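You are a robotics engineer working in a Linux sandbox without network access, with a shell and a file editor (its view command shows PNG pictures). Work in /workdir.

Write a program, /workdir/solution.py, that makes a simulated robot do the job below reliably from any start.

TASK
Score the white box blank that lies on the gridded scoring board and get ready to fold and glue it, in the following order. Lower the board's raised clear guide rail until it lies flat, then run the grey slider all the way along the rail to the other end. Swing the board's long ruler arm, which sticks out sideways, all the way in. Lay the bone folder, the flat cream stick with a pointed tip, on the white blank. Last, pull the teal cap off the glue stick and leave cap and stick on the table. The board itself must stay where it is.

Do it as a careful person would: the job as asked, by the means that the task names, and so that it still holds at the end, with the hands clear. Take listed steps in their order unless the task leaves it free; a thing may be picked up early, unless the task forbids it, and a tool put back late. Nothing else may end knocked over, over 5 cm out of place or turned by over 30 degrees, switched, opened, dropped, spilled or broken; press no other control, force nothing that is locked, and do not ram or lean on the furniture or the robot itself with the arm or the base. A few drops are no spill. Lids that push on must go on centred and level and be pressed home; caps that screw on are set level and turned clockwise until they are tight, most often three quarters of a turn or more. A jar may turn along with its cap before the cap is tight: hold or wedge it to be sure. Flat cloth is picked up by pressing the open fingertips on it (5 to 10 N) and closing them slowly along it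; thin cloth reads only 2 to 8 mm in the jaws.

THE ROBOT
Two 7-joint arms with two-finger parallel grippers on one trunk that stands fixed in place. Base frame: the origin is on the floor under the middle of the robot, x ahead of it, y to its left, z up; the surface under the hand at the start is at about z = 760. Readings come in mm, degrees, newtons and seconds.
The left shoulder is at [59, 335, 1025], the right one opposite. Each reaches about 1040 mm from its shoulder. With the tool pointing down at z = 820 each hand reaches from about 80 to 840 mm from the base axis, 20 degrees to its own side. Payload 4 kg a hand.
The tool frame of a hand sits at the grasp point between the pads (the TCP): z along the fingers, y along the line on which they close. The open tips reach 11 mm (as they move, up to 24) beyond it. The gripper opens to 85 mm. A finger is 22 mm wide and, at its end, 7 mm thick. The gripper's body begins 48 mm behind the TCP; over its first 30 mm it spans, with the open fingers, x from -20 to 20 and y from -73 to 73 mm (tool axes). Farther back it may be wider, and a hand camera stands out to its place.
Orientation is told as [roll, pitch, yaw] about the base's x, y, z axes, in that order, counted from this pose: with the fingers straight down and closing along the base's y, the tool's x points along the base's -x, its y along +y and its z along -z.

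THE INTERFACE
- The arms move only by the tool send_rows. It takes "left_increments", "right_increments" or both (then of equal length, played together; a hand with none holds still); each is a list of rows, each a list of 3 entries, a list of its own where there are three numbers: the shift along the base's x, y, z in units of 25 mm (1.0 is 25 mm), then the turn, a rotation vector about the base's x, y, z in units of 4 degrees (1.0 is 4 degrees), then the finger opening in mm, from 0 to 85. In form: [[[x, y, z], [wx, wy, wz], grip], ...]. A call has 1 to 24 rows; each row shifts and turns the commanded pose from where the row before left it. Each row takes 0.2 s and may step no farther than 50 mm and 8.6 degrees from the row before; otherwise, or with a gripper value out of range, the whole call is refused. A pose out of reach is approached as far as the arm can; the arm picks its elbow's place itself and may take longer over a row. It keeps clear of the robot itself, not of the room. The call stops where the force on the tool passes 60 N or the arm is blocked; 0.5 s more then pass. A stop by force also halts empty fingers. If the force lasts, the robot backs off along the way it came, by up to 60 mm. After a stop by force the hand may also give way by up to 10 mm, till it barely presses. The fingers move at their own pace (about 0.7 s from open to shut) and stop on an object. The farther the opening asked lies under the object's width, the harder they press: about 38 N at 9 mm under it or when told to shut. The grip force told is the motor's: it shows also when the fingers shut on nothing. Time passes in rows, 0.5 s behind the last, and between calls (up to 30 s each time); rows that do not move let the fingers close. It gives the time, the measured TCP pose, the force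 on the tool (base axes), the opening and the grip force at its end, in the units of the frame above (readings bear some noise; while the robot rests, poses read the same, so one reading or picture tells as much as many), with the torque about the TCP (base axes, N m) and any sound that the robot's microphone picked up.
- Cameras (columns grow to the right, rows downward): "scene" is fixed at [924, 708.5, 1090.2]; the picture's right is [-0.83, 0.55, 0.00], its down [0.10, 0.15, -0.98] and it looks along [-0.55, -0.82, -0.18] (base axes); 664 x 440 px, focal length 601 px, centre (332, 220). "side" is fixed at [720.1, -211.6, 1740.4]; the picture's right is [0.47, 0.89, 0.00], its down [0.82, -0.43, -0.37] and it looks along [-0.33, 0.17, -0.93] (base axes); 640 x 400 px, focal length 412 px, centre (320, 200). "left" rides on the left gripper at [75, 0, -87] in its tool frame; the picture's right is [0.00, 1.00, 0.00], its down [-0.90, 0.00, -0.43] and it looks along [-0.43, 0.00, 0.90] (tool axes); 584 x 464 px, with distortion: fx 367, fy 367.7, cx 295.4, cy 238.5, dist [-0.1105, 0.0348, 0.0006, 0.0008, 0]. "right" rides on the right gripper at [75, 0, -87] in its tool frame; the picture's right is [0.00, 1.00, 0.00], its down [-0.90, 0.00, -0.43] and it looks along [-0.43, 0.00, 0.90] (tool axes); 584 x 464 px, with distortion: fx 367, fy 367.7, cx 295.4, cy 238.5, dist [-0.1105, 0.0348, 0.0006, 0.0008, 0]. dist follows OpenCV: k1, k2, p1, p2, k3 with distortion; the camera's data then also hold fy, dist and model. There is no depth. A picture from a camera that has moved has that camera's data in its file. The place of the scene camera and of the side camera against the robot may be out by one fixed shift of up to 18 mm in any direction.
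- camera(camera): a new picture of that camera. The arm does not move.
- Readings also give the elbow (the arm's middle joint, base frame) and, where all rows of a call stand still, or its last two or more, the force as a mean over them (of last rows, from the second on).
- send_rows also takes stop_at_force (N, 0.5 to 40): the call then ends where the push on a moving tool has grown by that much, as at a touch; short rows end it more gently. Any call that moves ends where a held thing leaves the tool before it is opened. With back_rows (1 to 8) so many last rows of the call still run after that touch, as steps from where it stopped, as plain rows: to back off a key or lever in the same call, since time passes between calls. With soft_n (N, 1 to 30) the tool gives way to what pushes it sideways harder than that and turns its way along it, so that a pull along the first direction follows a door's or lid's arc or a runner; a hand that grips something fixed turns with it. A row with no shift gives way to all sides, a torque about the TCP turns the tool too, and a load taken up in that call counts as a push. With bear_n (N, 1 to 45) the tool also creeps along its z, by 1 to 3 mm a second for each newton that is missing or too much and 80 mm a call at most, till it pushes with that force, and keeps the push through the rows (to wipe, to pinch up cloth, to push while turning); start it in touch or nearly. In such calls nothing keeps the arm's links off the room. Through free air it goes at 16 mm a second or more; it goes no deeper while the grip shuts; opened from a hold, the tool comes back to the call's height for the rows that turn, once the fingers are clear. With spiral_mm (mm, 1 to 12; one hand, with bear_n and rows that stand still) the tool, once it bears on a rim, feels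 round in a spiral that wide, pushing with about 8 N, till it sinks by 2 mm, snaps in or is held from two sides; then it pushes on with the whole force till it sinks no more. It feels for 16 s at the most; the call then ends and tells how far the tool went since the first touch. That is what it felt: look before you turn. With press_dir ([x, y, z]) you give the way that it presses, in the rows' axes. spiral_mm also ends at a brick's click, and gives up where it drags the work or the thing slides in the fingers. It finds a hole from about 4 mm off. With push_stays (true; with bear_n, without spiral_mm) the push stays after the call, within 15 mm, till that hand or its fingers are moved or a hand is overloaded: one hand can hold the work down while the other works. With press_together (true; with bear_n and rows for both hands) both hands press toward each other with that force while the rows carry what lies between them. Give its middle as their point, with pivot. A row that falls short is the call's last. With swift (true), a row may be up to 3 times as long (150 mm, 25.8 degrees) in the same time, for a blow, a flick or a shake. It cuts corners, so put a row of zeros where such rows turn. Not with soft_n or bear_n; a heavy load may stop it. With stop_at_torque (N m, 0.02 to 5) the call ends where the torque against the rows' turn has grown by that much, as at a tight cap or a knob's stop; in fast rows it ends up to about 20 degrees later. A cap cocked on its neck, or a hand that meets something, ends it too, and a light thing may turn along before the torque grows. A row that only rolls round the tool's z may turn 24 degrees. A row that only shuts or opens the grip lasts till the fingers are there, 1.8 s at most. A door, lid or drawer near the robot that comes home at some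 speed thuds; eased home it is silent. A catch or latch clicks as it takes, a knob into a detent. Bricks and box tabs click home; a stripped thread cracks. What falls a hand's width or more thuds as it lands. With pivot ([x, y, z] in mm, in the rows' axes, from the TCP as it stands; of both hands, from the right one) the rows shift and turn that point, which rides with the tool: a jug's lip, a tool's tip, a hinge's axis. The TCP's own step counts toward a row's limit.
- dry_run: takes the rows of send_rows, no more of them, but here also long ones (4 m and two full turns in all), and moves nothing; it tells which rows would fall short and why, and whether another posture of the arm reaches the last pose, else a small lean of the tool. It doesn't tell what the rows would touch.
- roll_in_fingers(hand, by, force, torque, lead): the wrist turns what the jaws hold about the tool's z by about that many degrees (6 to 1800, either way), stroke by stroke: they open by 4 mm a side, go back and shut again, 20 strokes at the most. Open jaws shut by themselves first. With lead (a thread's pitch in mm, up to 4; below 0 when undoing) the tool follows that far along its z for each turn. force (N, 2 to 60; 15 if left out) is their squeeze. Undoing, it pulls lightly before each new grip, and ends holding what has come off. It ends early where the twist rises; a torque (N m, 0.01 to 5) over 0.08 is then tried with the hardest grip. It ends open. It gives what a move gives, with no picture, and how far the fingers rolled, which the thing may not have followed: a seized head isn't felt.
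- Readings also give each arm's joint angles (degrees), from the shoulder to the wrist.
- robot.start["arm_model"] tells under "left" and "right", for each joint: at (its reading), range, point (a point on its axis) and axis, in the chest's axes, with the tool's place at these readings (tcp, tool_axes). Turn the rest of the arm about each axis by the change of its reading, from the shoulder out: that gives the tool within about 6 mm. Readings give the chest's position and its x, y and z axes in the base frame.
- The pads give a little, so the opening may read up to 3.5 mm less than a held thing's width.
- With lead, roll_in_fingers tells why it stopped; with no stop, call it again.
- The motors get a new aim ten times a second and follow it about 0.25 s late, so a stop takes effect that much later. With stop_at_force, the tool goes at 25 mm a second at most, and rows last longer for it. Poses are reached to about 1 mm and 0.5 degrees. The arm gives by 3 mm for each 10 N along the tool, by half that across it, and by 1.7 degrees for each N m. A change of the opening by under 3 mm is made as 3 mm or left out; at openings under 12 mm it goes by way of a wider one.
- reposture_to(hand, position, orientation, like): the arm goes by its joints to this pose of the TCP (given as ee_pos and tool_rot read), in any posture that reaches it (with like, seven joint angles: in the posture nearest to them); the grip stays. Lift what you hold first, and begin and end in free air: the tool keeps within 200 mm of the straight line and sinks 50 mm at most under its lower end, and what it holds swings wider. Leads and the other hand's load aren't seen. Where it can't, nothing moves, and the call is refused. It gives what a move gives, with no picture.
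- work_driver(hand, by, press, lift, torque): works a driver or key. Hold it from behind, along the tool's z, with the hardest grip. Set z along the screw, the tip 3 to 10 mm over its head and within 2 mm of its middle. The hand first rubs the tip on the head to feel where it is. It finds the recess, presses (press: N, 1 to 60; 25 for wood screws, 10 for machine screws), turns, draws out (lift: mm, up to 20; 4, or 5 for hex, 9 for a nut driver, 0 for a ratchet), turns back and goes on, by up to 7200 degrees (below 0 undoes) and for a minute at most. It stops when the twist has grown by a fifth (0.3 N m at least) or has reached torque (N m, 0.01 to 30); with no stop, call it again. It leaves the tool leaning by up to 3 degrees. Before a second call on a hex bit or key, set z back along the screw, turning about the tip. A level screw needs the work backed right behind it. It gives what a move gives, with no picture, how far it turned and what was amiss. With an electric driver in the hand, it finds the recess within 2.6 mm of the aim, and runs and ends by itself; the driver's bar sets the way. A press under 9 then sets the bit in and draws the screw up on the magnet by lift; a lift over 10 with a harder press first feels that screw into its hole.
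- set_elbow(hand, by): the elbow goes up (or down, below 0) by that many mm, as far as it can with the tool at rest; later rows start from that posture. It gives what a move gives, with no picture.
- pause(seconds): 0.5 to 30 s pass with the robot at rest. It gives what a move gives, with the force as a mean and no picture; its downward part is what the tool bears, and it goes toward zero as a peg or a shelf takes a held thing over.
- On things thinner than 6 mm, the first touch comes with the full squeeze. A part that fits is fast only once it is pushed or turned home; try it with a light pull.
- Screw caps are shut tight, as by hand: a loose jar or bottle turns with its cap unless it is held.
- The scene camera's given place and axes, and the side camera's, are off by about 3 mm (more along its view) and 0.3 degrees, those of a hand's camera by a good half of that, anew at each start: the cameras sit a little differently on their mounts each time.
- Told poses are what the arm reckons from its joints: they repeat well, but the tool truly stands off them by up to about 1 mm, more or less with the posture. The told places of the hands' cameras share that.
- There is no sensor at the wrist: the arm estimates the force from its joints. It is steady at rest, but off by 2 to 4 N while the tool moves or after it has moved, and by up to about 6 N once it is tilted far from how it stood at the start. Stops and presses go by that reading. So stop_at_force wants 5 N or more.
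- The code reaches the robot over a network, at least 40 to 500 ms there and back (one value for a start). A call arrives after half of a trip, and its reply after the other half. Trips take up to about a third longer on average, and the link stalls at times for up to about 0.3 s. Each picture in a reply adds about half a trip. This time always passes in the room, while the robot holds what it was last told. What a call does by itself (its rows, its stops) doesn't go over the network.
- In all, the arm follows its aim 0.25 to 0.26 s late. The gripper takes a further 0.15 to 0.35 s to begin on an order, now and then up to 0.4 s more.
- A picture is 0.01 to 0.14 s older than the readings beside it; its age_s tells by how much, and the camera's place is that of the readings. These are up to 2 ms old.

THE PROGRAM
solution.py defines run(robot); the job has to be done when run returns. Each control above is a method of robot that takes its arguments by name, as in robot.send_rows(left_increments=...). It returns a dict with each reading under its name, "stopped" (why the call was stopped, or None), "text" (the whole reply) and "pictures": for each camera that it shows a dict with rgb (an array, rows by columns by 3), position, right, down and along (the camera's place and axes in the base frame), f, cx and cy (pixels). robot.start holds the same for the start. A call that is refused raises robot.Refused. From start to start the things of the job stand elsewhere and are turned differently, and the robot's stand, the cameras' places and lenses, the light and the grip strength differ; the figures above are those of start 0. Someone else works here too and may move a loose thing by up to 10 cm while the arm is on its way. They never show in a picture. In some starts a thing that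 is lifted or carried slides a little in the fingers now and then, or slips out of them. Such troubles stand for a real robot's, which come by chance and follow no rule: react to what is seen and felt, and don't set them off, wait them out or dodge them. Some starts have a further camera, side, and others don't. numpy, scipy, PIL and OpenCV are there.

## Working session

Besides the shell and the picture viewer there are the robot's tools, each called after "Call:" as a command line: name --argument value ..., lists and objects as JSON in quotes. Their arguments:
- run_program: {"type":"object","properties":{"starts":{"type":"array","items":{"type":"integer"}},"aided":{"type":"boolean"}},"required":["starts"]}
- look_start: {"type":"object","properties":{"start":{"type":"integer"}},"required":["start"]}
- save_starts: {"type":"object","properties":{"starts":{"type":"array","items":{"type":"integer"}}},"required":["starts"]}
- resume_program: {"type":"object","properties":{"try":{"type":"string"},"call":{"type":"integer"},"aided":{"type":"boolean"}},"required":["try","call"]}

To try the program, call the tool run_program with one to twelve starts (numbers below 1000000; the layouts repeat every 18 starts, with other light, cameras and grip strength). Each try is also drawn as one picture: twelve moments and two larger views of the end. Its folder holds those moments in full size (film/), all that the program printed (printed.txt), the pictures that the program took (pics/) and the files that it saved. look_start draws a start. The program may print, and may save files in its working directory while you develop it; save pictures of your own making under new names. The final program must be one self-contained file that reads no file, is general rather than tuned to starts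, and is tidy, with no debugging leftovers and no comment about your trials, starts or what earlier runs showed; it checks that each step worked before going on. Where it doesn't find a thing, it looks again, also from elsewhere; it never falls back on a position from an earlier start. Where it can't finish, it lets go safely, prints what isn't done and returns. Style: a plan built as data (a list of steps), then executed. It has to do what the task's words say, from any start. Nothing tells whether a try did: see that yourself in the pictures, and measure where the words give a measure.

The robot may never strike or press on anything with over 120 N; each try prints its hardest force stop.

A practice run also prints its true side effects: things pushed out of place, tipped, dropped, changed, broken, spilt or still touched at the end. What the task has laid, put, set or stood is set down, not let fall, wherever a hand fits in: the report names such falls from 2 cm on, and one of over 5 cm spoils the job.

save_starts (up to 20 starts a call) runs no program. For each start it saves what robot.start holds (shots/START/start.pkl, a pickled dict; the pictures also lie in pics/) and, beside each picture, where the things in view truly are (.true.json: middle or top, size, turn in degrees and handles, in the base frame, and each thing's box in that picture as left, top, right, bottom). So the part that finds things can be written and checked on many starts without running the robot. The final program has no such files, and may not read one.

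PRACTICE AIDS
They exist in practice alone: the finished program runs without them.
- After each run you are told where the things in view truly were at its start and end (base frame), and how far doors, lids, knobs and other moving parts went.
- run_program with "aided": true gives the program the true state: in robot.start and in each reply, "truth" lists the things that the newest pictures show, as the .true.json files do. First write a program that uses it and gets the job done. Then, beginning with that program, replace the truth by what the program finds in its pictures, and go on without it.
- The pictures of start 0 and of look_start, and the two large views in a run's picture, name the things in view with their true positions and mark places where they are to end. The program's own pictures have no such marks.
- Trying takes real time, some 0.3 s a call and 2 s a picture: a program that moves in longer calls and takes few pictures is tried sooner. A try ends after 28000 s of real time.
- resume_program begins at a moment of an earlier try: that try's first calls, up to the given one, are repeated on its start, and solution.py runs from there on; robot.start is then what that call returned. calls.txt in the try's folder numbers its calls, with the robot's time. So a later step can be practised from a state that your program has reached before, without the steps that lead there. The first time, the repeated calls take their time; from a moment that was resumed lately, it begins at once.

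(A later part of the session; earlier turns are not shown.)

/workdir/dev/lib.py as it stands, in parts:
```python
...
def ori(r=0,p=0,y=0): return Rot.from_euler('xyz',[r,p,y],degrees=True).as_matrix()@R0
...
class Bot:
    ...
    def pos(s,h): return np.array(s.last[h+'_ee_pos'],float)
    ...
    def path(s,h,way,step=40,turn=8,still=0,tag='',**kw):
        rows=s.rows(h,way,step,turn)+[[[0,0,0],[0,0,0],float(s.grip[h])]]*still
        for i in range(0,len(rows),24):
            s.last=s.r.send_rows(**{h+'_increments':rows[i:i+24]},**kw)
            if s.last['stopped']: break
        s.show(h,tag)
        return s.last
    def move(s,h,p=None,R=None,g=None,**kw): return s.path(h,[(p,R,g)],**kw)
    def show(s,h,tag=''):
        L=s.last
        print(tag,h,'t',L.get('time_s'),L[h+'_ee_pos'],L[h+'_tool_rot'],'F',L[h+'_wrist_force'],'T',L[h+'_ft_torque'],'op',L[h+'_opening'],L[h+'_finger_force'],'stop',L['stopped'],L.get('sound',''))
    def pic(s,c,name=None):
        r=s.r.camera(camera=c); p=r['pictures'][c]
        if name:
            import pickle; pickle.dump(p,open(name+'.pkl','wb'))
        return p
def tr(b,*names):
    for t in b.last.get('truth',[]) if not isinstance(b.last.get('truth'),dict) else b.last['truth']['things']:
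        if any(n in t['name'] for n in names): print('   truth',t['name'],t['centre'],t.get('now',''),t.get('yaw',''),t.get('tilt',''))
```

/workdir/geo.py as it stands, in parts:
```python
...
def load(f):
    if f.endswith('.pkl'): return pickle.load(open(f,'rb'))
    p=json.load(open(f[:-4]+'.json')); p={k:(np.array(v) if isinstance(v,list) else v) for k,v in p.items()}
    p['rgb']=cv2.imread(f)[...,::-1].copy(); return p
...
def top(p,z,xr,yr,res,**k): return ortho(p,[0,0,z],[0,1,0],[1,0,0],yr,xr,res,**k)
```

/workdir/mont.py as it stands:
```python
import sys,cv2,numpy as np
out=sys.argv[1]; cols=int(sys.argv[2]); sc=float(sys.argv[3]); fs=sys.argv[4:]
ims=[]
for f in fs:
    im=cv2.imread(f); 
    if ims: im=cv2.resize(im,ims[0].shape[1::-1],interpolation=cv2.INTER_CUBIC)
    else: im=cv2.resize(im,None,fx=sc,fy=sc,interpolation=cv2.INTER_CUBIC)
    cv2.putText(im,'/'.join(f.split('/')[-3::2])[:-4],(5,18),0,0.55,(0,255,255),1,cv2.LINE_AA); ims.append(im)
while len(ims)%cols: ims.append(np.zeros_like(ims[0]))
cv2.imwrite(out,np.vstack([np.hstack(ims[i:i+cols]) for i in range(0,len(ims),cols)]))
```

```bash
cd /workdir; R=runs/004_start0; grep -v coaster $R/printed.txt | cut -c1-190 | head -62; python3 -c "
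from geo import *
for k in ['d0','d1','d2','f1','f3','f5','r0','r1','r2']:
    cv2.imwrite(f'v/{k}.png',load('$R/'+k+'.pkl')['rgb'][...,::-1])
"; cd v; python3 ../mont.py m.png 3 1 d0.png d1.png d2.png f1.png f3.png f5.png r0.png r1.png r2.png
```

```text
behind left t 28.1 [729.0, 76.1, 816.5] [0.2, -20.1, 0.0] F [-0.6, 0.6, -2.5] T [-0.02, -0.07, 0.21] op 0.0 21.7 stop None 
   truth scoring slider [708.0, 77.0, 788.0] 0.0  
   truth scoring button [708.0, 77.0, 795.0] -0.0  
   truth scoring board [550.0, 0.0, 774.0]  -90.0 0
710 left t 30.1 [712.4, 77.0, 815.8] [0.2, -20.2, 0.0] F [0.8, 0.7, -0.8] T [0.0, 0.14, 0.19] op 0.0 26.2 stop None 
   truth scoring slider [697.0, 77.0, 788.0] 11.7  
   truth scoring button [697.0, 77.0, 795.0] -0.0  
   truth scoring board [550.0, 0.0, 774.0]  -90.0 0
690 left t 32.3 [691.9, 76.6, 816.0] [-0.2, -19.8, 0.1] F [-0.9, 0.6, -0.8] T [0.0, 0.0, 0.18] op 0.0 20.5 stop None 
   truth scoring slider [676.0, 78.0, 788.0] 32.5  
   truth scoring button [676.0, 77.0, 795.0] -0.0  
   truth scoring board [550.0, 0.0, 774.0]  -90.0 0
600 left t 37.2 [602.1, 77.1, 816.4] [-0.2, -19.8, 0.1] F [-0.6, 1.1, -2.0] T [-0.02, -0.11, 0.14] op 0.0 21.4 stop None 
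   truth scoring slider [586.0, 78.0, 788.0] 122.0  
   truth scoring button [586.0, 78.0, 795.0] -0.0  
   truth scoring board [550.0, 0.0, 774.0]  -90.0 0
500 left t 42.7 [501.5, 77.3, 816.1] [0.2, -20.1, 0.0] F [-0.8, 0.0, -1.1] T [0.11, -0.13, 0.14] op 0.0 20.4 stop None 
   truth scoring slider [486.0, 78.0, 788.0] 222.3  
   truth scoring button [486.0, 78.0, 795.0] -0.0  
   truth scoring board [550.0, 0.0, 774.0]  -90.0 0
430 left t 47.0 [432.5, 77.9, 816.1] [0.2, -20.1, 0.0] F [0.2, 1.5, -2.8] T [-0.02, -0.24, 0.01] op 0.0 20.4 stop None 
   truth scoring slider [417.0, 78.0, 788.0] 291.2  
   truth scoring button [417.0, 78.0, 795.0] -0.0  
   truth scoring board [550.0, 0.0, 774.0]  -90.0 0
end left t 50.8 [418.0, 76.3, 816.7] [0.2, -20.1, -0.5] F [1.2, 1.5, -0.5] T [-0.03, 0.21, 0.01] op 0.0 20.8 stop stopped in row 12 (left hand): the force on the tool changed by as much as w
   truth scoring slider [402.0, 78.0, 787.0] 305.0  
   truth scoring button [402.0, 78.0, 795.0] -0.0  
   truth scoring board [549.0, 0.0, 774.0]  -90.0 0
 left t 53.4 [440.5, 76.6, 858.8] [-0.2, 0.2, 0.2] F [-0.8, 0.3, -1.5] T [0.04, -0.09, 0.1] op 85.3 0.0 stop None 
   truth clear guide rail [550.0, 87.0, 783.0] -0.0  
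   truth scoring slider [402.0, 78.0, 787.0] 305.0  
   truth white box blank [559.0, 20.0, 779.0]   
   truth scoring button [402.0, 78.0, 795.0] -0.0  
   truth scoring board [549.0, 0.0, 774.0]  -90.0 0
   truth orange box blank [715.0, 335.0, 760.0]   
 left t 56.2 [450.4, 300.0, 1001.5] [-0.3, 0.0, 0.2] F [-1.3, 0.3, -1.7] T [0.02, -0.19, 0.05] op 85.3 0.2 stop None 
 right t 58.5 [493.6, -271.5, 849.4] [0.0, 0.3, -16.9] F [0.5, -0.4, 0.0] T [0.01, 0.1, -0.06] op 40.1 0.0 stop None 
 right t 60.7 [494.3, -270.6, 795.7] [-0.2, -0.3, -16.9] F [0.6, 1.2, 0.4] T [-0.14, -0.01, -0.02] op 40.1 0.1 stop None 
touch right t 64.5 [494.5, -270.8, 782.4] [0.1, -0.2, -17.2] F [1.6, -0.8, -0.4] T [0.23, 0.21, 0.03] op 40.1 0.1 stop stopped in row 12 (right hand): the force on the tool changed by as muc
 right t 65.9 [494.1, -270.7, 784.8] [0.1, -0.3, -17.2] F [1.4, -0.5, -0.3] T [0.13, 0.25, 0.0] op 40.1 0.1 stop None 
grip right t 67.4 [494.1, -270.7, 784.8] [0.1, -0.3, -17.2] F [1.5, -0.5, -0.4] T [0.11, 0.27, 0.0] op 22.1 37.8 stop None 
   truth bone folder [494.0, -271.0, 763.0]  -17.0 0
 right t 69.3 [494.2, -270.5, 797.3] [0.1, -0.3, -17.2] F [-0.1, -0.8, -0.3] T [0.1, -0.16, -0.07] op 22.1 37.6 stop None 
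   truth bone folder [494.0, -271.0, 776.0]  -17.0 0
 right t 72.1 [494.2, -399.6, 796.7] [0.0, 0.3, -0.1] F [0.5, 0.1, -1.7] T [0.01, -0.02, 0.09] op 22.1 37.4 stop None 
   truth bone folder [494.0, -400.0, 772.0]  0.0 2
down right t 75.1 [494.1, -400.1, 789.1] [-0.1, 0.8, -0.2] F [0.3, 1.0, 0.5] T [-0.17, -0.02, -0.01] op 22.1 37.6 stop stopped in row 8 (right hand): the force on the tool changed by as much
   truth bone folder [494.0, -400.0, 765.0]  0.0 1
 right t 76.6 [493.9, -400.1, 788.6] [0.1, 0.3, -0.2] F [-0.3, 0.0, -0.5] T [0.0, -0.15, -0.01] op 40.1 0.1 stop None 
 right t 77.8 [494.0, -400.1, 869.9] [0.0, 0.1, -0.2] F [0.8, -0.2, -0.3] T [0.03, 0.0, -0.01] op 40.1 0.0 stop None 
   truth bone folder [494.0, -400.0, 763.0]  0.0 0
behind right t 82.4 [359.5, -222.3, 789.5] [0.1, 0.2, -89.6] F [0.7, 0.3, 1.0] T [-0.13, 0.01, -0.06] op 0.0 30.2 stop None 
10 right t 85.0 [390.3, -227.1, 791.6] [-0.2, -0.2, -80.0] F [0.9, 0.3, -0.1] T [-0.07, 0.03, -0.07] op 0.0 30.5 stop None 
   truth swing-out ruler [415.0, -195.0, 773.0] 8.0  
   truth scoring board [549.0, 0.0, 774.0]  -90.0 0
30 right t 88.3 [432.2, -225.2, 790.8] [0.1, 0.1, -60.2] F [-0.2, -0.1, -0.7] T [-0.09, 0.0, -0.1] op 0.0 30.2 stop None 
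   truth swing-out ruler [444.0, -186.0, 773.0] 28.1  
   truth scoring board [549.0, 0.0, 774.0]  -90.0 0
60 right t 92.4 [488.2, -195.8, 791.1] [0.0, 0.2, -30.2] F [1.9, 0.5, -0.8] T [0.05, 0.17, -0.03] op 0.0 30.7 stop None 
   truth swing-out ruler [478.0, -155.0, 773.0] 58.2  
   truth scoring board [549.0, 0.0, 774.0]  -90.0 0
80 right t 95.6 [512.1, -162.4, 791.2] [0.0, -0.3, -9.7] F [1.2, -0.7, -0.7] T [0.04, 0.08, -0.15] op 0.0 30.4 stop None 
```

View /workdir/v/m.png

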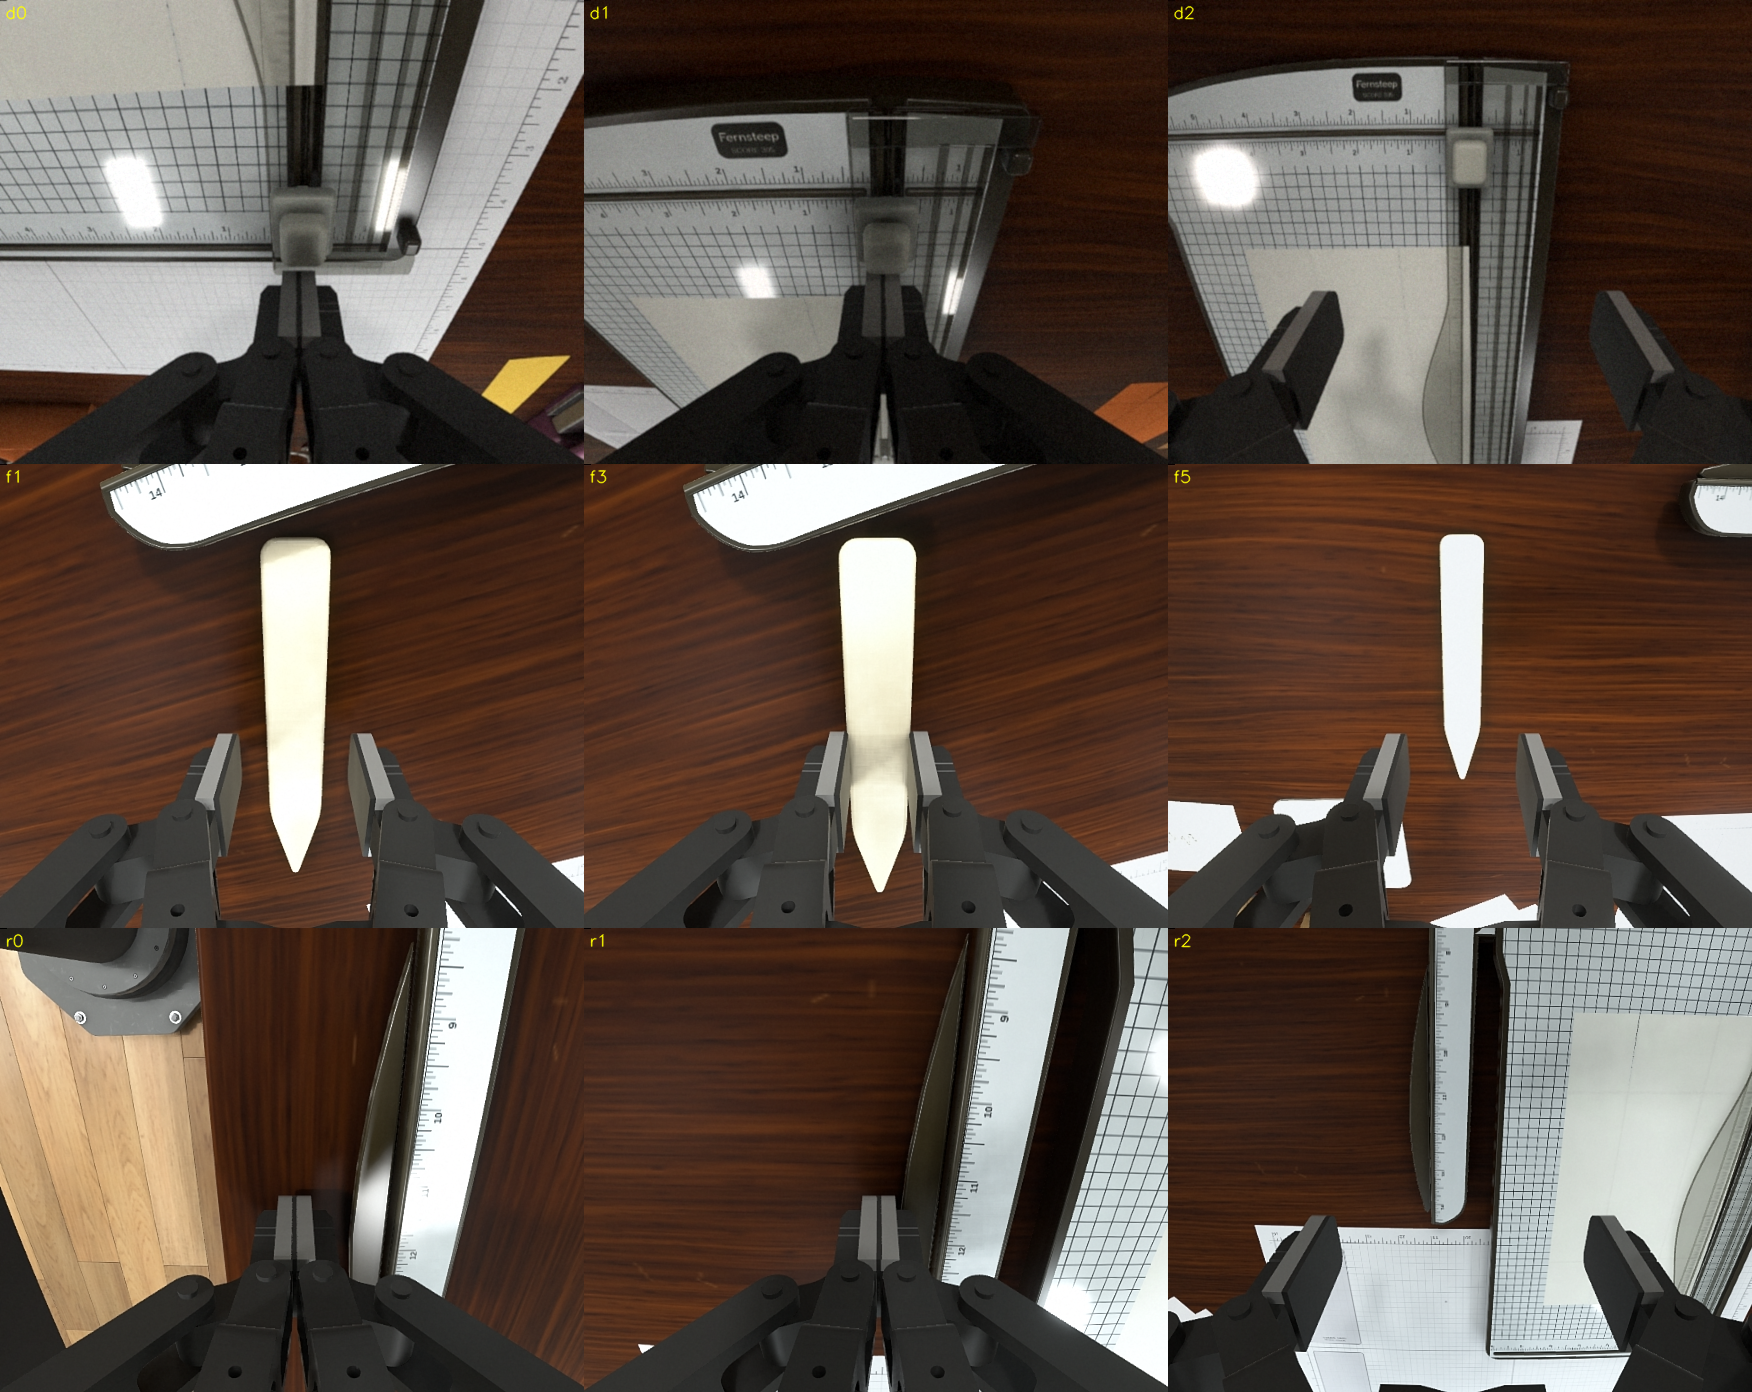

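```bash
cd /workdir; tail -2 runs/004_start0/calls.txt; cat > dev/e4.py <<'E'
def run(robot):
    b=Bot(robot)
    R=ori()
    b.path('right',[([494,-400,860],R,40),([494,-400,790],R,40)])
    b.move('right',[494,-400,772],R,40,step=1.5,stop_at_force=5,tag='touch')
    b.move('right',b.pos('right')+[0,0,2],still=2)
    b.move('right',g=0,tag='grip'); z=b.pos('right')[2]
    b.path('right',[([494,-400,z+8],None,None),([540,-190,z+8],None,None)],step=25);  b.pic('right','g0'); tr(b,'bone')
    b.path('right',[([540,-180,z+32],None,None),([560,15,z+32],None,None)],step=25); b.pic('right','g1'); tr(b,'bone')
    b.move('right',[560,15,z+12],step=1.5,stop_at_force=5,tag='down'); tr(b,'bone')
    b.move('right',g=34); b.move('right',b.pos('right')+[0,0,100]); b.pic('right','g2'); tr(b,'bone','blank')
    S=np.array([485,280,0.]); phi=35
    H=ori(0,-55,phi); ax=H[:,2]
    G=S+[0,0,803]-10*ax
    d=np.array([np.cos(np.radians(phi)),np.sin(np.radians(phi)),0])
    b.path('left',[([485,330,980],ori(0,0,100),50),([485,330,980],ori(0,0,phi+180),50)])
    b.path('right',[([420,100,930],ori(0,-20,15),60),(G-60*d+[0,0,40],H,60),(G-50*d,H,60)],tag='pre'); b.pic('right','h0'); b.pic('scene')
    b.move('right',G,H,step=15,still=2,tag='in'); b.pic('right','h1')
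    b.move('right',g=10,tag='hold'); b.pic('right','h2'); tr(b,'glue')
    L=ori(0,0,phi+180)
    b.move('left',S+[0,0,900],L,50); b.pic('left','h3')
    r=b.move('left',S+[0,0,853],L,50,step=10,still=2); print(r['text'][-400:]); b.pic('left','h4'); b.pic('scene')
    b.move('left',g=15,tag='cap'); b.show('right'); tr(b,'glue')
    for i in range(5):
        b.move('left',b.pos('left')+[0,0,4+3*i],L,step=3,still=2,tag='pull'); b.show('right'); b.pic('left'); tr(b,'glue')
    b.pic('left','h5'); b.pic('scene')
    p=b.pos('left'); C=S+[0,0,0]+70*d
    b.path('left',[([C[0],C[1],p[2]],None,None),([C[0],C[1],800],None,None)],step=20)
    b.move('left',[C[0],C[1],775],step=1.5,stop_at_force=5,tag='capdown');  b.pic('left','h6'); tr(b,'glue')
    b.move('left',g=45); b.move('left',b.pos('left')+[0,0,150]); b.pic('left','h7'); tr(b,'glue')
    b.move('right',g=60); b.move('right',G-60*d,step=15); b.pic('right','h8'); tr(b,'glue')
    b.path('right',[(G-60*d+[0,0,60],None,None),([420,-100,950],ori(),85)]); b.pic('left','h9'); tr(b,'glue')
E
cat dev/lib.py dev/e4.py > solution.py
```

```text
63 103.0 s send_rows
64 103.3 s camera
```

Call:
resume_program --try "004_start0" --call 64 --aided true

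```text
start 0: the program ran to its end; ended at 185 s after 50 calls; force stops 0; side effects: none; picture: runs/005_start0/film.png
truly, at the start (base frame, mm): clear guide rail middle [552.0, 115.0, 813.0], turned to 91.0 degrees (shut 0.0, open 92.0); scoring slider middle [708.0, 120.0, 823.0], slid to 0.0 (shut 0.0, open 305.0); swing-out ruler middle [404.0, -195.0, 773.0], turned to 0.0 degrees (shut 88.0, open 0.0); bone folder middle [494.0, -271.0, 763.0], turned -17.0 degrees; white box blank middle [560.0, 20.0, 779.0], its own corners [[451.0, 78.0, 779.0], [453.0, -43.0, 779.0], [669.0, -38.0, 779.0], [667.0, 82.0, 779.0]], 100% lying open; glue stick middle [485.0, 280.0, 801.0], turned -90.0 degrees; glue stick cap middle [485.0, 280.0, 839.0], turned -90.0 degrees; scoring board middle [550.0, 0.0, 774.0], turned -90.0 degrees; scoring button middle [708.0, 127.0, 822.0], slid to -0.0 (shut 0.0, open 2.0); grid sheet middle [748.0, -49.0, 760.0], its own corners [[608.0, 167.0, 760.0], [608.0, -265.0, 760.0], [888.0, -265.0, 760.0], [888.0, 167.0, 760.0]], 100% lying open
truly, at the end (base frame, mm): clear guide rail middle [551.0, 99.0, 783.0], turned to -0.0 degrees (shut 0.0, open 92.0); scoring slider middle [403.0, 88.0, 788.0], slid to 304.8 (shut 0.0, open 305.0); swing-out ruler middle [493.0, -101.0, 773.0], turned to 88.0 degrees (shut 88.0, open 0.0); bone folder middle [561.0, 15.0, 783.0], turned 0.0 degrees; white box blank middle [560.0, 32.0, 779.0], its own corners [[451.0, 89.0, 779.0], [454.0, -32.0, 779.0], [670.0, -26.0, 780.0], [666.0, 95.0, 780.0]], 100% lying open; glue stick middle [485.0, 280.0, 801.0], turned -90.0 degrees; glue stick cap middle [543.0, 321.0, 773.0], turned -103.0 degrees; scoring button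 middle [403.0, 88.0, 795.0], slid to -0.0 (shut 0.0, open 2.0); orange box blank middle [715.0, 335.0, 760.0], its own corners [[610.0, 401.0, 761.0], [604.0, 280.0, 761.0], [820.0, 269.0, 761.0], [826.0, 389.0, 761.0]], 100% lying open; scoring board middle [550.0, 12.0, 774.0], turned -90.0 degrees; scored card base middle [710.0, 495.0, 760.0], its own corners [[600.0, 561.0, 761.0], [605.0, 421.0, 761.0], [820.0, 429.0, 761.0], [816.0, 568.0, 761.0]], 100% lying open; grid sheet middle [748.0, -46.0, 760.0], its own corners [[608.0, 169.0, 760.0], [609.0, -262.0, 760.0], [888.0, -262.0, 760.0], [887.0, 170.0, 760.0]], 100% lying open; purple card sheet middle [710.0, 665.0, 760.0], its own corners [[605.0, 738.0, 761.0], [600.0, 599.0, 761.0], [816.0, 591.0, 761.0], [820.0, 731.0, 761.0]], 100% lying open; yellow card strip middle [935.0, 255.0, 760.0], its own corners [[864.0, 272.0, 761.0], [867.0, 227.0, 761.0], [1006.0, 237.0, 761.0], [1003.0, 282.0, 761.0]], 100% lying open; pencil middle [875.0, 550.0, 764.0], turned -85.0 degrees; punch lever middle [962.0, 335.0, 801.0], turned to -0.0 degrees (shut 0.0, open 8.0)
truly, parts that move: clear guide rail turns from 0 (shut) to 92 (open) degrees: 91 at the start, -0 to 91 on the way, -0 at the end; scoring slider slides from 0 (shut) to 305 (open) mm: 0 at the start, 0 to 305 on the way, 304.8 at the end; swing-out ruler turns from 88 (shut) to 0 (open) degrees: 0 at the start, 0 to 88 on the way, 88 at the end; scoring button slides from 0 (shut) to 2 (open) mm: -0 at the start, -0 to -0 on the way, -0 at the end; punch lever turns from 0 (shut) to 8 (open) degrees: -0 at the start, -0 to -0 on the way, -0 at the end; orange ink pad lid turns from 0 (shut) to 150 (open) degrees: -0 at the start, -0 to -0 on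 the way, -0 at the end; punch ram slides from 0 (shut) to 11 (open) mm: -0 at the start, -0 to -0 on the way, -0 at the end
  -90.0 0
pull left t 158.7 [484.9, 279.9, 873.7] [-0.2, 0.0, -144.9] F [-1.7, -0.1, -2.3] T [-0.04, -0.09, 0.18] op 24.5 37.1 stop None 
 right t 158.7 [478.2, 275.6, 808.2] [0.0, -54.8, 35.1] F [1.3, -0.9, 0.5] T [0.17, 0.27, 0.02] op 23.5 37.5 stop None 
   truth glue stick [485.0, 280.0, 802.0]  -90.0 0
   truth glue stick cap [485.0, 280.0, 860.0]  -90.0 0
pull left t 161.7 [484.9, 279.5, 886.7] [-0.2, 0.0, -144.9] F [-0.6, 0.7, -2.1] T [-0.07, 0.17, 0.11] op 24.5 37.7 stop None 
 right t 161.7 [478.1, 275.7, 808.2] [0.0, -54.8, 35.1] F [1.2, -0.8, 0.4] T [0.18, 0.28, 0.03] op 23.5 37.9 stop None 
   truth glue stick [485.0, 280.0, 802.0]  -90.0 0
   truth glue stick cap [485.0, 280.0, 873.0]  -90.0 0
pull left t 164.7 [485.2, 279.6, 903.2] [0.3, 0.1, -144.9] F [-1.4, -0.5, -1.0] T [0.18, -0.09, 0.1] op 24.5 37.4 stop None 
 right t 164.7 [478.1, 275.6, 808.2] [0.0, -54.8, 35.1] F [1.2, -0.8, 0.3] T [0.18, 0.26, 0.01] op 23.5 37.5 stop None 
   truth glue stick [485.0, 280.0, 802.0]  -90.0 0
   truth glue stick cap [486.0, 280.0, 889.0]  -90.0 0
 left t 169.2 [542.9, 320.5, 799.9] [0.3, 0.1, -144.9] F [-2.1, 0.5, -0.2] T [0.01, -0.19, 0.1] op 24.5 37.2 stop None 
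capdown left t 172.4 [542.5, 320.3, 786.6] [0.2, 0.1, -144.9] F [-2.1, 0.3, 0.1] T [0.04, -0.14, -0.05] op 24.1 36.8 stop stopped in row 12 (left hand): the force on the tool changed by as much as was asked; the commanded pose now lies on the row's line, as far along as the tool got 
   truth glue stick [485.0, 280.0, 802.0]  -90.0 0
   truth glue stick cap [543.0, 321.0, 773.0]  -103.0 0
 left t 174.6 [542.6, 320.3, 786.6] [0.3, 0.1, -144.9] F [-1.9, 0.3, -0.2] T [0.03, -0.16, -0.04] op 45.2 0.0 stop None 
 left t 176.3 [542.0, 320.7, 937.2] [0.3, 0.2, -144.8] F [-2.1, 0.2, -0.9] T [0.08, -0.14, 0.1] op 45.2 0.1 stop None 
   truth glue stick [485.0, 280.0, 801.0]  -90.0 0
   truth glue stick cap [543.0, 321.0, 773.0]  -103.0 0
 right t 178.4 [478.1, 275.6, 808.1] [0.0, -54.8, 35.1] F [1.3, -0.5, 0.5] T [0.13, 0.33, -0.01] op 59.8 0.1 stop None 
 right t 180.3 [429.0, 241.3, 808.8] [0.1, -54.9, 35.0] F [0.8, -0.5, -0.7] T [0.21, 0.11, -0.16] op 59.8 0.1 stop None 
   truth glue stick [485.0, 280.0, 801.0]  -90.0 0
   truth glue stick cap [543.0, 321.0, 773.0]  -103.0 0
 right t 184.2 [420.5, -100.1, 949.2] [0.3, 0.0, 0.0] F [0.3, -0.1, 0.8] T [-0.04, -0.07, 0.02] op 85.3 0.1 stop None 
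   truth glue stick [485.0, 280.0, 801.0]  -90.0 0
   truth glue stick cap [543.0, 321.0, 773.0]  -103.0 0
```

```bash
cd /workdir; R=runs/005_start0; grep -E 'truth|t [0-9]+\.[0-9] \[|stopped' $R/printed.txt | cut -c1-170 | head -48; python3 -c "
from geo import *
for k in ['g0','g1','g2','h0','h2','h3','h4','h5','h6','h7','h8','h9']:
    cv2.imwrite(f'v/{k}.png',load('$R/'+k+'.pkl')['rgb'][...,::-1])
"; cd v; python3 ../mont.py m.png 4 0.75 g[012].png h[02-9].png
```

```text
 right t 107.3 [494.0, -399.1, 789.2] [0.0, 0.0, -0.1] F [0.2, 1.1, -0.9] T [-0.05, -0.09, 0.0] op 40.1 0.1 stop None 
touch right t 109.7 [494.6, -400.3, 782.4] [-0.1, -0.1, -0.1] F [1.5, 0.5, 0.9] T [0.04, 0.15, 0.0] op 40.1 0.1 stop stopped in row 7 (right hand): the force on the tool 
 right t 111.1 [494.9, -400.5, 784.4] [-0.1, -0.1, -0.1] F [1.1, 0.3, -0.4] T [0.04, 0.11, -0.03] op 40.1 0.0 stop None 
grip right t 112.8 [494.9, -400.5, 784.4] [-0.1, -0.1, -0.1] F [1.1, 0.2, -0.4] T [0.04, 0.1, -0.03] op 22.1 37.2 stop None 
 right t 115.8 [539.6, -189.1, 792.1] [0.0, -0.2, -0.1] F [0.8, -0.5, -1.5] T [0.07, 0.04, 0.04] op 22.1 37.9 stop None 
   truth bone folder [539.0, -189.0, 771.0]  0.0 0
 right t 119.1 [559.3, 15.1, 816.3] [-0.1, -0.2, -0.1] F [0.2, -0.6, 0.5] T [-0.01, -0.05, 0.03] op 22.1 37.6 stop None 
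   truth bone folder [559.0, 15.0, 795.0]  0.0 0
down right t 123.4 [561.3, 15.0, 803.7] [0.0, -0.3, -0.1] F [1.0, 0.0, 3.1] T [-0.11, 0.26, -0.18] op 22.1 37.6 stop stopped in row 14 (right hand): the force on the tool
   truth bone folder [561.0, 15.0, 783.0]  0.0 0
 right t 124.9 [560.9, 14.5, 802.8] [0.0, -0.2, -0.1] F [0.6, -0.6, 1.6] T [0.12, 0.06, -0.17] op 33.7 0.1 stop None 
 right t 126.4 [560.7, 14.2, 903.0] [0.1, -0.2, -0.1] F [0.6, 0.3, -0.4] T [-0.11, -0.04, -0.14] op 34.0 0.1 stop None 
   truth bone folder [561.0, 15.0, 783.0]  0.0 0
   truth white box blank [560.0, 32.0, 779.0]   
   truth orange box blank [715.0, 335.0, 760.0]   
 left t 134.2 [485.5, 329.6, 980.0] [0.2, 0.2, -145.2] F [-1.5, 0.8, -0.9] T [-0.08, -0.04, 0.02] op 50.3 0.1 stop None 
pre right t 138.1 [436.9, 246.7, 809.6] [0.0, -54.9, 35.0] F [1.2, -0.1, -0.1] T [0.13, 0.19, -0.09] op 59.8 0.1 stop None 
in right t 141.1 [478.3, 275.6, 808.0] [0.0, -54.8, 35.1] F [0.6, -1.2, -0.9] T [0.26, 0.09, -0.06] op 59.8 0.0 stop None 
hold right t 143.5 [478.2, 275.6, 808.2] [0.0, -54.8, 35.1] F [0.5, -1.2, -0.8] T [0.26, 0.08, -0.06] op 23.5 38.3 stop None 
   truth glue stick [485.0, 280.0, 801.0]  -90.0 0
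   truth glue stick cap [485.0, 280.0, 839.0]  -90.0 0
 left t 145.4 [484.7, 279.9, 900.1] [-0.2, -0.1, -144.7] F [0.2, -0.2, -1.3] T [-0.02, 0.28, 0.08] op 50.3 0.1 stop None 
 left t 148.2 [484.7, 279.7, 853.3] [0.2, -0.1, -145.1] F [-0.7, -0.1, -2.1] T [-0.06, 0.09, 0.15] op 50.3 0.0 stop None 
cap left t 151.8 [484.6, 279.9, 853.4] [0.2, -0.1, -145.1] F [-0.7, 0.1, -2.1] T [-0.03, 0.08, 0.17] op 24.5 37.3 stop None 
 right t 151.8 [478.3, 275.5, 808.2] [0.0, -54.9, 35.1] F [0.8, -1.7, -0.3] T [0.24, 0.09, -0.05] op 23.5 38.0 stop None 
   truth glue stick [485.0, 280.0, 801.0]  -90.0 0
   truth glue stick cap [485.0, 280.0, 839.0]  -90.0 0
pull left t 153.5 [484.7, 280.3, 855.9] [0.1, 0.0, -145.1] F [-0.4, 0.8, -6.3] T [0.02, 0.08, 0.13] op 24.5 37.8 stop None 
 right t 153.5 [478.7, 276.0, 810.7] [0.1, -55.0, 35.0] F [2.1, -2.2, 2.4] T [0.23, 0.22, 0.08] op 23.5 38.0 stop None 
   truth glue stick [485.0, 281.0, 804.0]  -90.0 0
   truth glue stick cap [485.0, 281.0, 842.0]  -90.0 0
pull left t 156.1 [485.8, 279.2, 865.0] [-0.1, 0.0, -144.9] F [-1.4, -1.1, -0.7] T [0.05, -0.07, 0.18] op 24.5 37.3 stop None 
 right t 156.1 [477.9, 275.7, 808.1] [-0.1, -54.8, 35.2] F [1.4, -0.7, 0.8] T [0.13, 0.24, 0.0] op 23.5 37.6 stop None 
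   truth glue stick [485.0, 280.0, 801.0]  -90.0 0
   truth glue stick cap [486.0, 279.0, 851.0]  -90.0 0
pull left t 158.7 [484.9, 279.9, 873.7] [-0.2, 0.0, -144.9] F [-1.7, -0.1, -2.3] T [-0.04, -0.09, 0.18] op 24.5 37.1 stop None 
 right t 158.7 [478.2, 275.6, 808.2] [0.0, -54.8, 35.1] F [1.3, -0.9, 0.5] T [0.17, 0.27, 0.02] op 23.5 37.5 stop None 
   truth glue stick [485.0, 280.0, 802.0]  -90.0 0
   truth glue stick cap [485.0, 280.0, 860.0]  -90.0 0
pull left t 161.7 [484.9, 279.5, 886.7] [-0.2, 0.0, -144.9] F [-0.6, 0.7, -2.1] T [-0.07, 0.17, 0.11] op 24.5 37.7 stop None 
 right t 161.7 [478.1, 275.7, 808.2] [0.0, -54.8, 35.1] F [1.2, -0.8, 0.4] T [0.18, 0.28, 0.03] op 23.5 37.9 stop None 
   truth glue stick [485.0, 280.0, 802.0]  -90.0 0
   truth glue stick cap [485.0, 280.0, 873.0]  -90.0 0
pull left t 164.7 [485.2, 279.6, 903.2] [0.3, 0.1, -144.9] F [-1.4, -0.5, -1.0] T [0.18, -0.09, 0.1] op 24.5 37.4 stop None 
 right t 164.7 [478.1, 275.6, 808.2] [0.0, -54.8, 35.1] F [1.2, -0.8, 0.3] T [0.18, 0.26, 0.01] op 23.5 37.5 stop None 
   truth glue stick [485.0, 280.0, 802.0]  -90.0 0
   truth glue stick cap [486.0, 280.0, 889.0]  -90.0 0
 left t 169.2 [542.9, 320.5, 799.9] [0.3, 0.1, -144.9] F [-2.1, 0.5, -0.2] T [0.01, -0.19, 0.1] op 24.5 37.2 stop None 
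```

View /workdir/v/m.png

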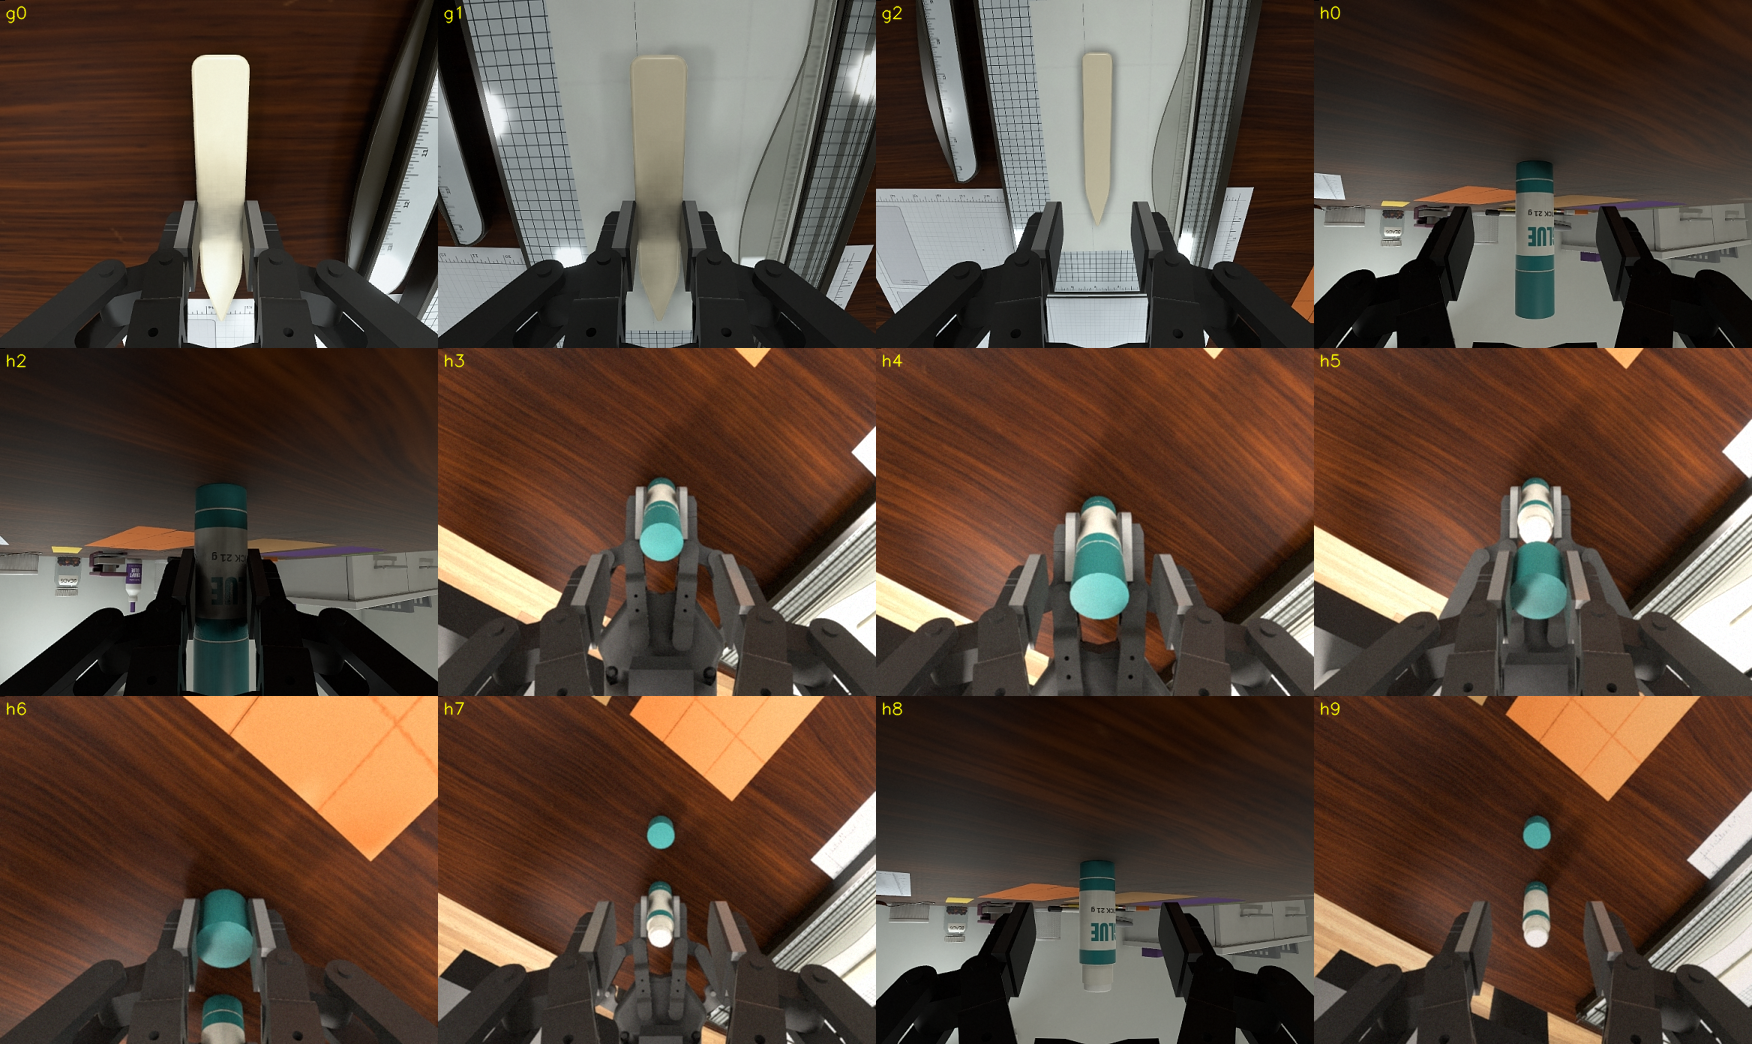

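```bash
cd /workdir; python3 -c "
from geo import *
ims=[top(load(f),779,(440,640),(-160,100),0.4) for f in ['runs/004_start0/r2.pkl','runs/005_start0/g0.pkl','runs/005_start0/g1.pkl','runs/005_start0/g2.pkl']]
cv2.imwrite('v/m.png',np.vstack([np.hstack(ims[:2]),np.hstack(ims[2:])]))
"
```

```text
(no output)
```

View /workdir/v/m.png

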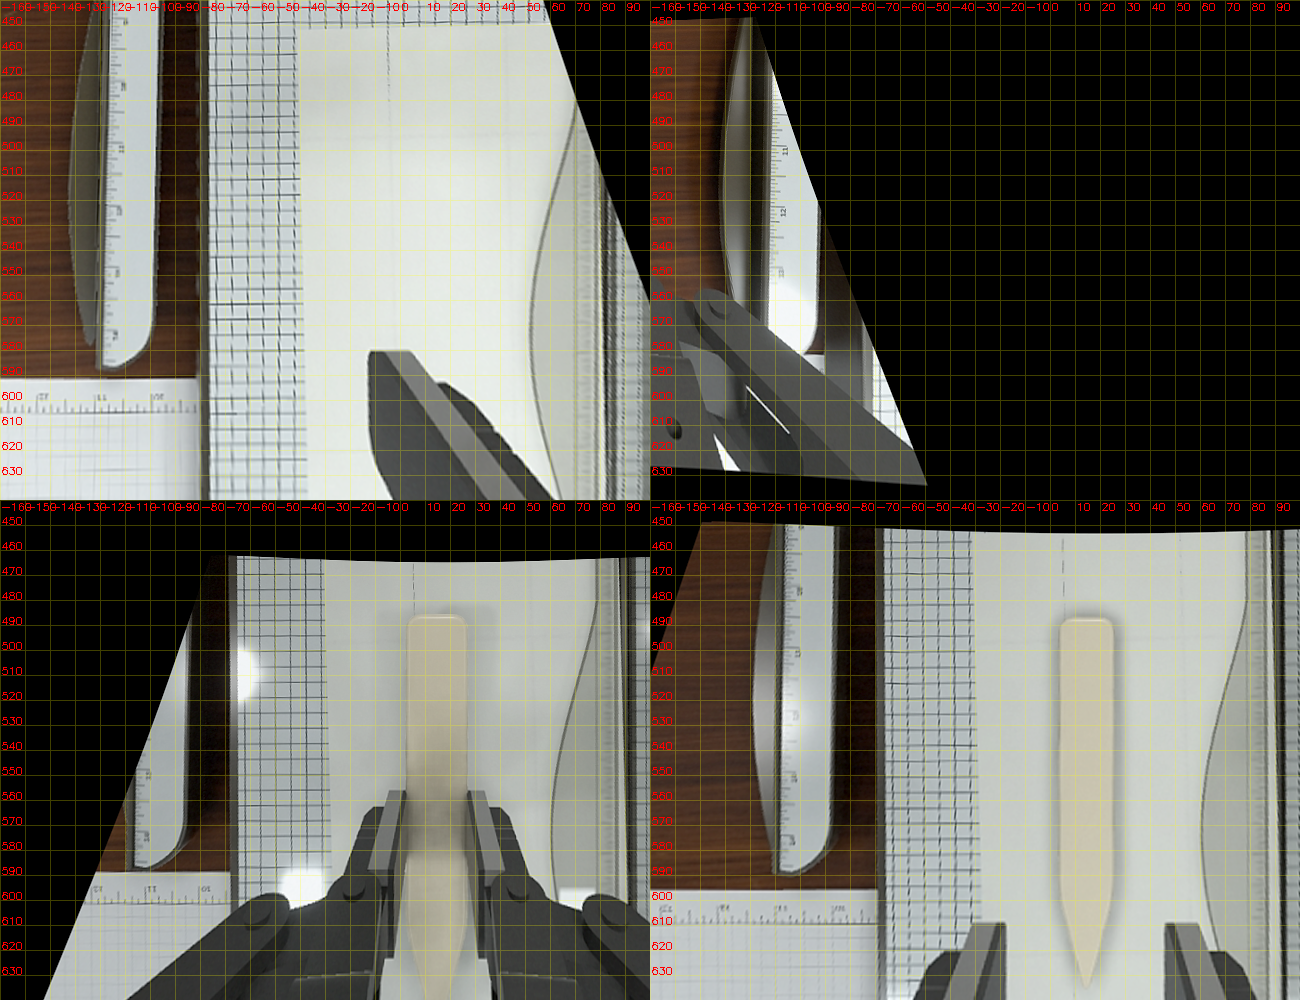

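```bash
cd /workdir; sed -n 64,76p runs/005_start0/calls.txt; cat > dev/e5.py <<'E'
def run(robot):
    b=Bot(robot); b.grip['right']=0; z=784.4
    b.move('right',[540,-180,z+32],step=25); b.pic('right');  tr(b,'bone','scoring board','ruler')
    for y in range(-160,-50,15):
        b.move('right',[545,y,z+32],step=25); b.pic('right');  tr(b,'bone','scoring board','ruler')
E
cat dev/lib.py dev/e5.py > solution.py
```

```text
64 104.3 s camera
65 107.3 s send_rows
66 109.7 s send_rows
67 111.1 s send_rows
68 112.8 s send_rows
69 115.8 s send_rows
70 116.1 s camera
71 119.1 s send_rows
72 119.5 s camera
73 123.4 s send_rows
74 124.9 s send_rows
75 126.4 s send_rows
76 126.8 s camera
```

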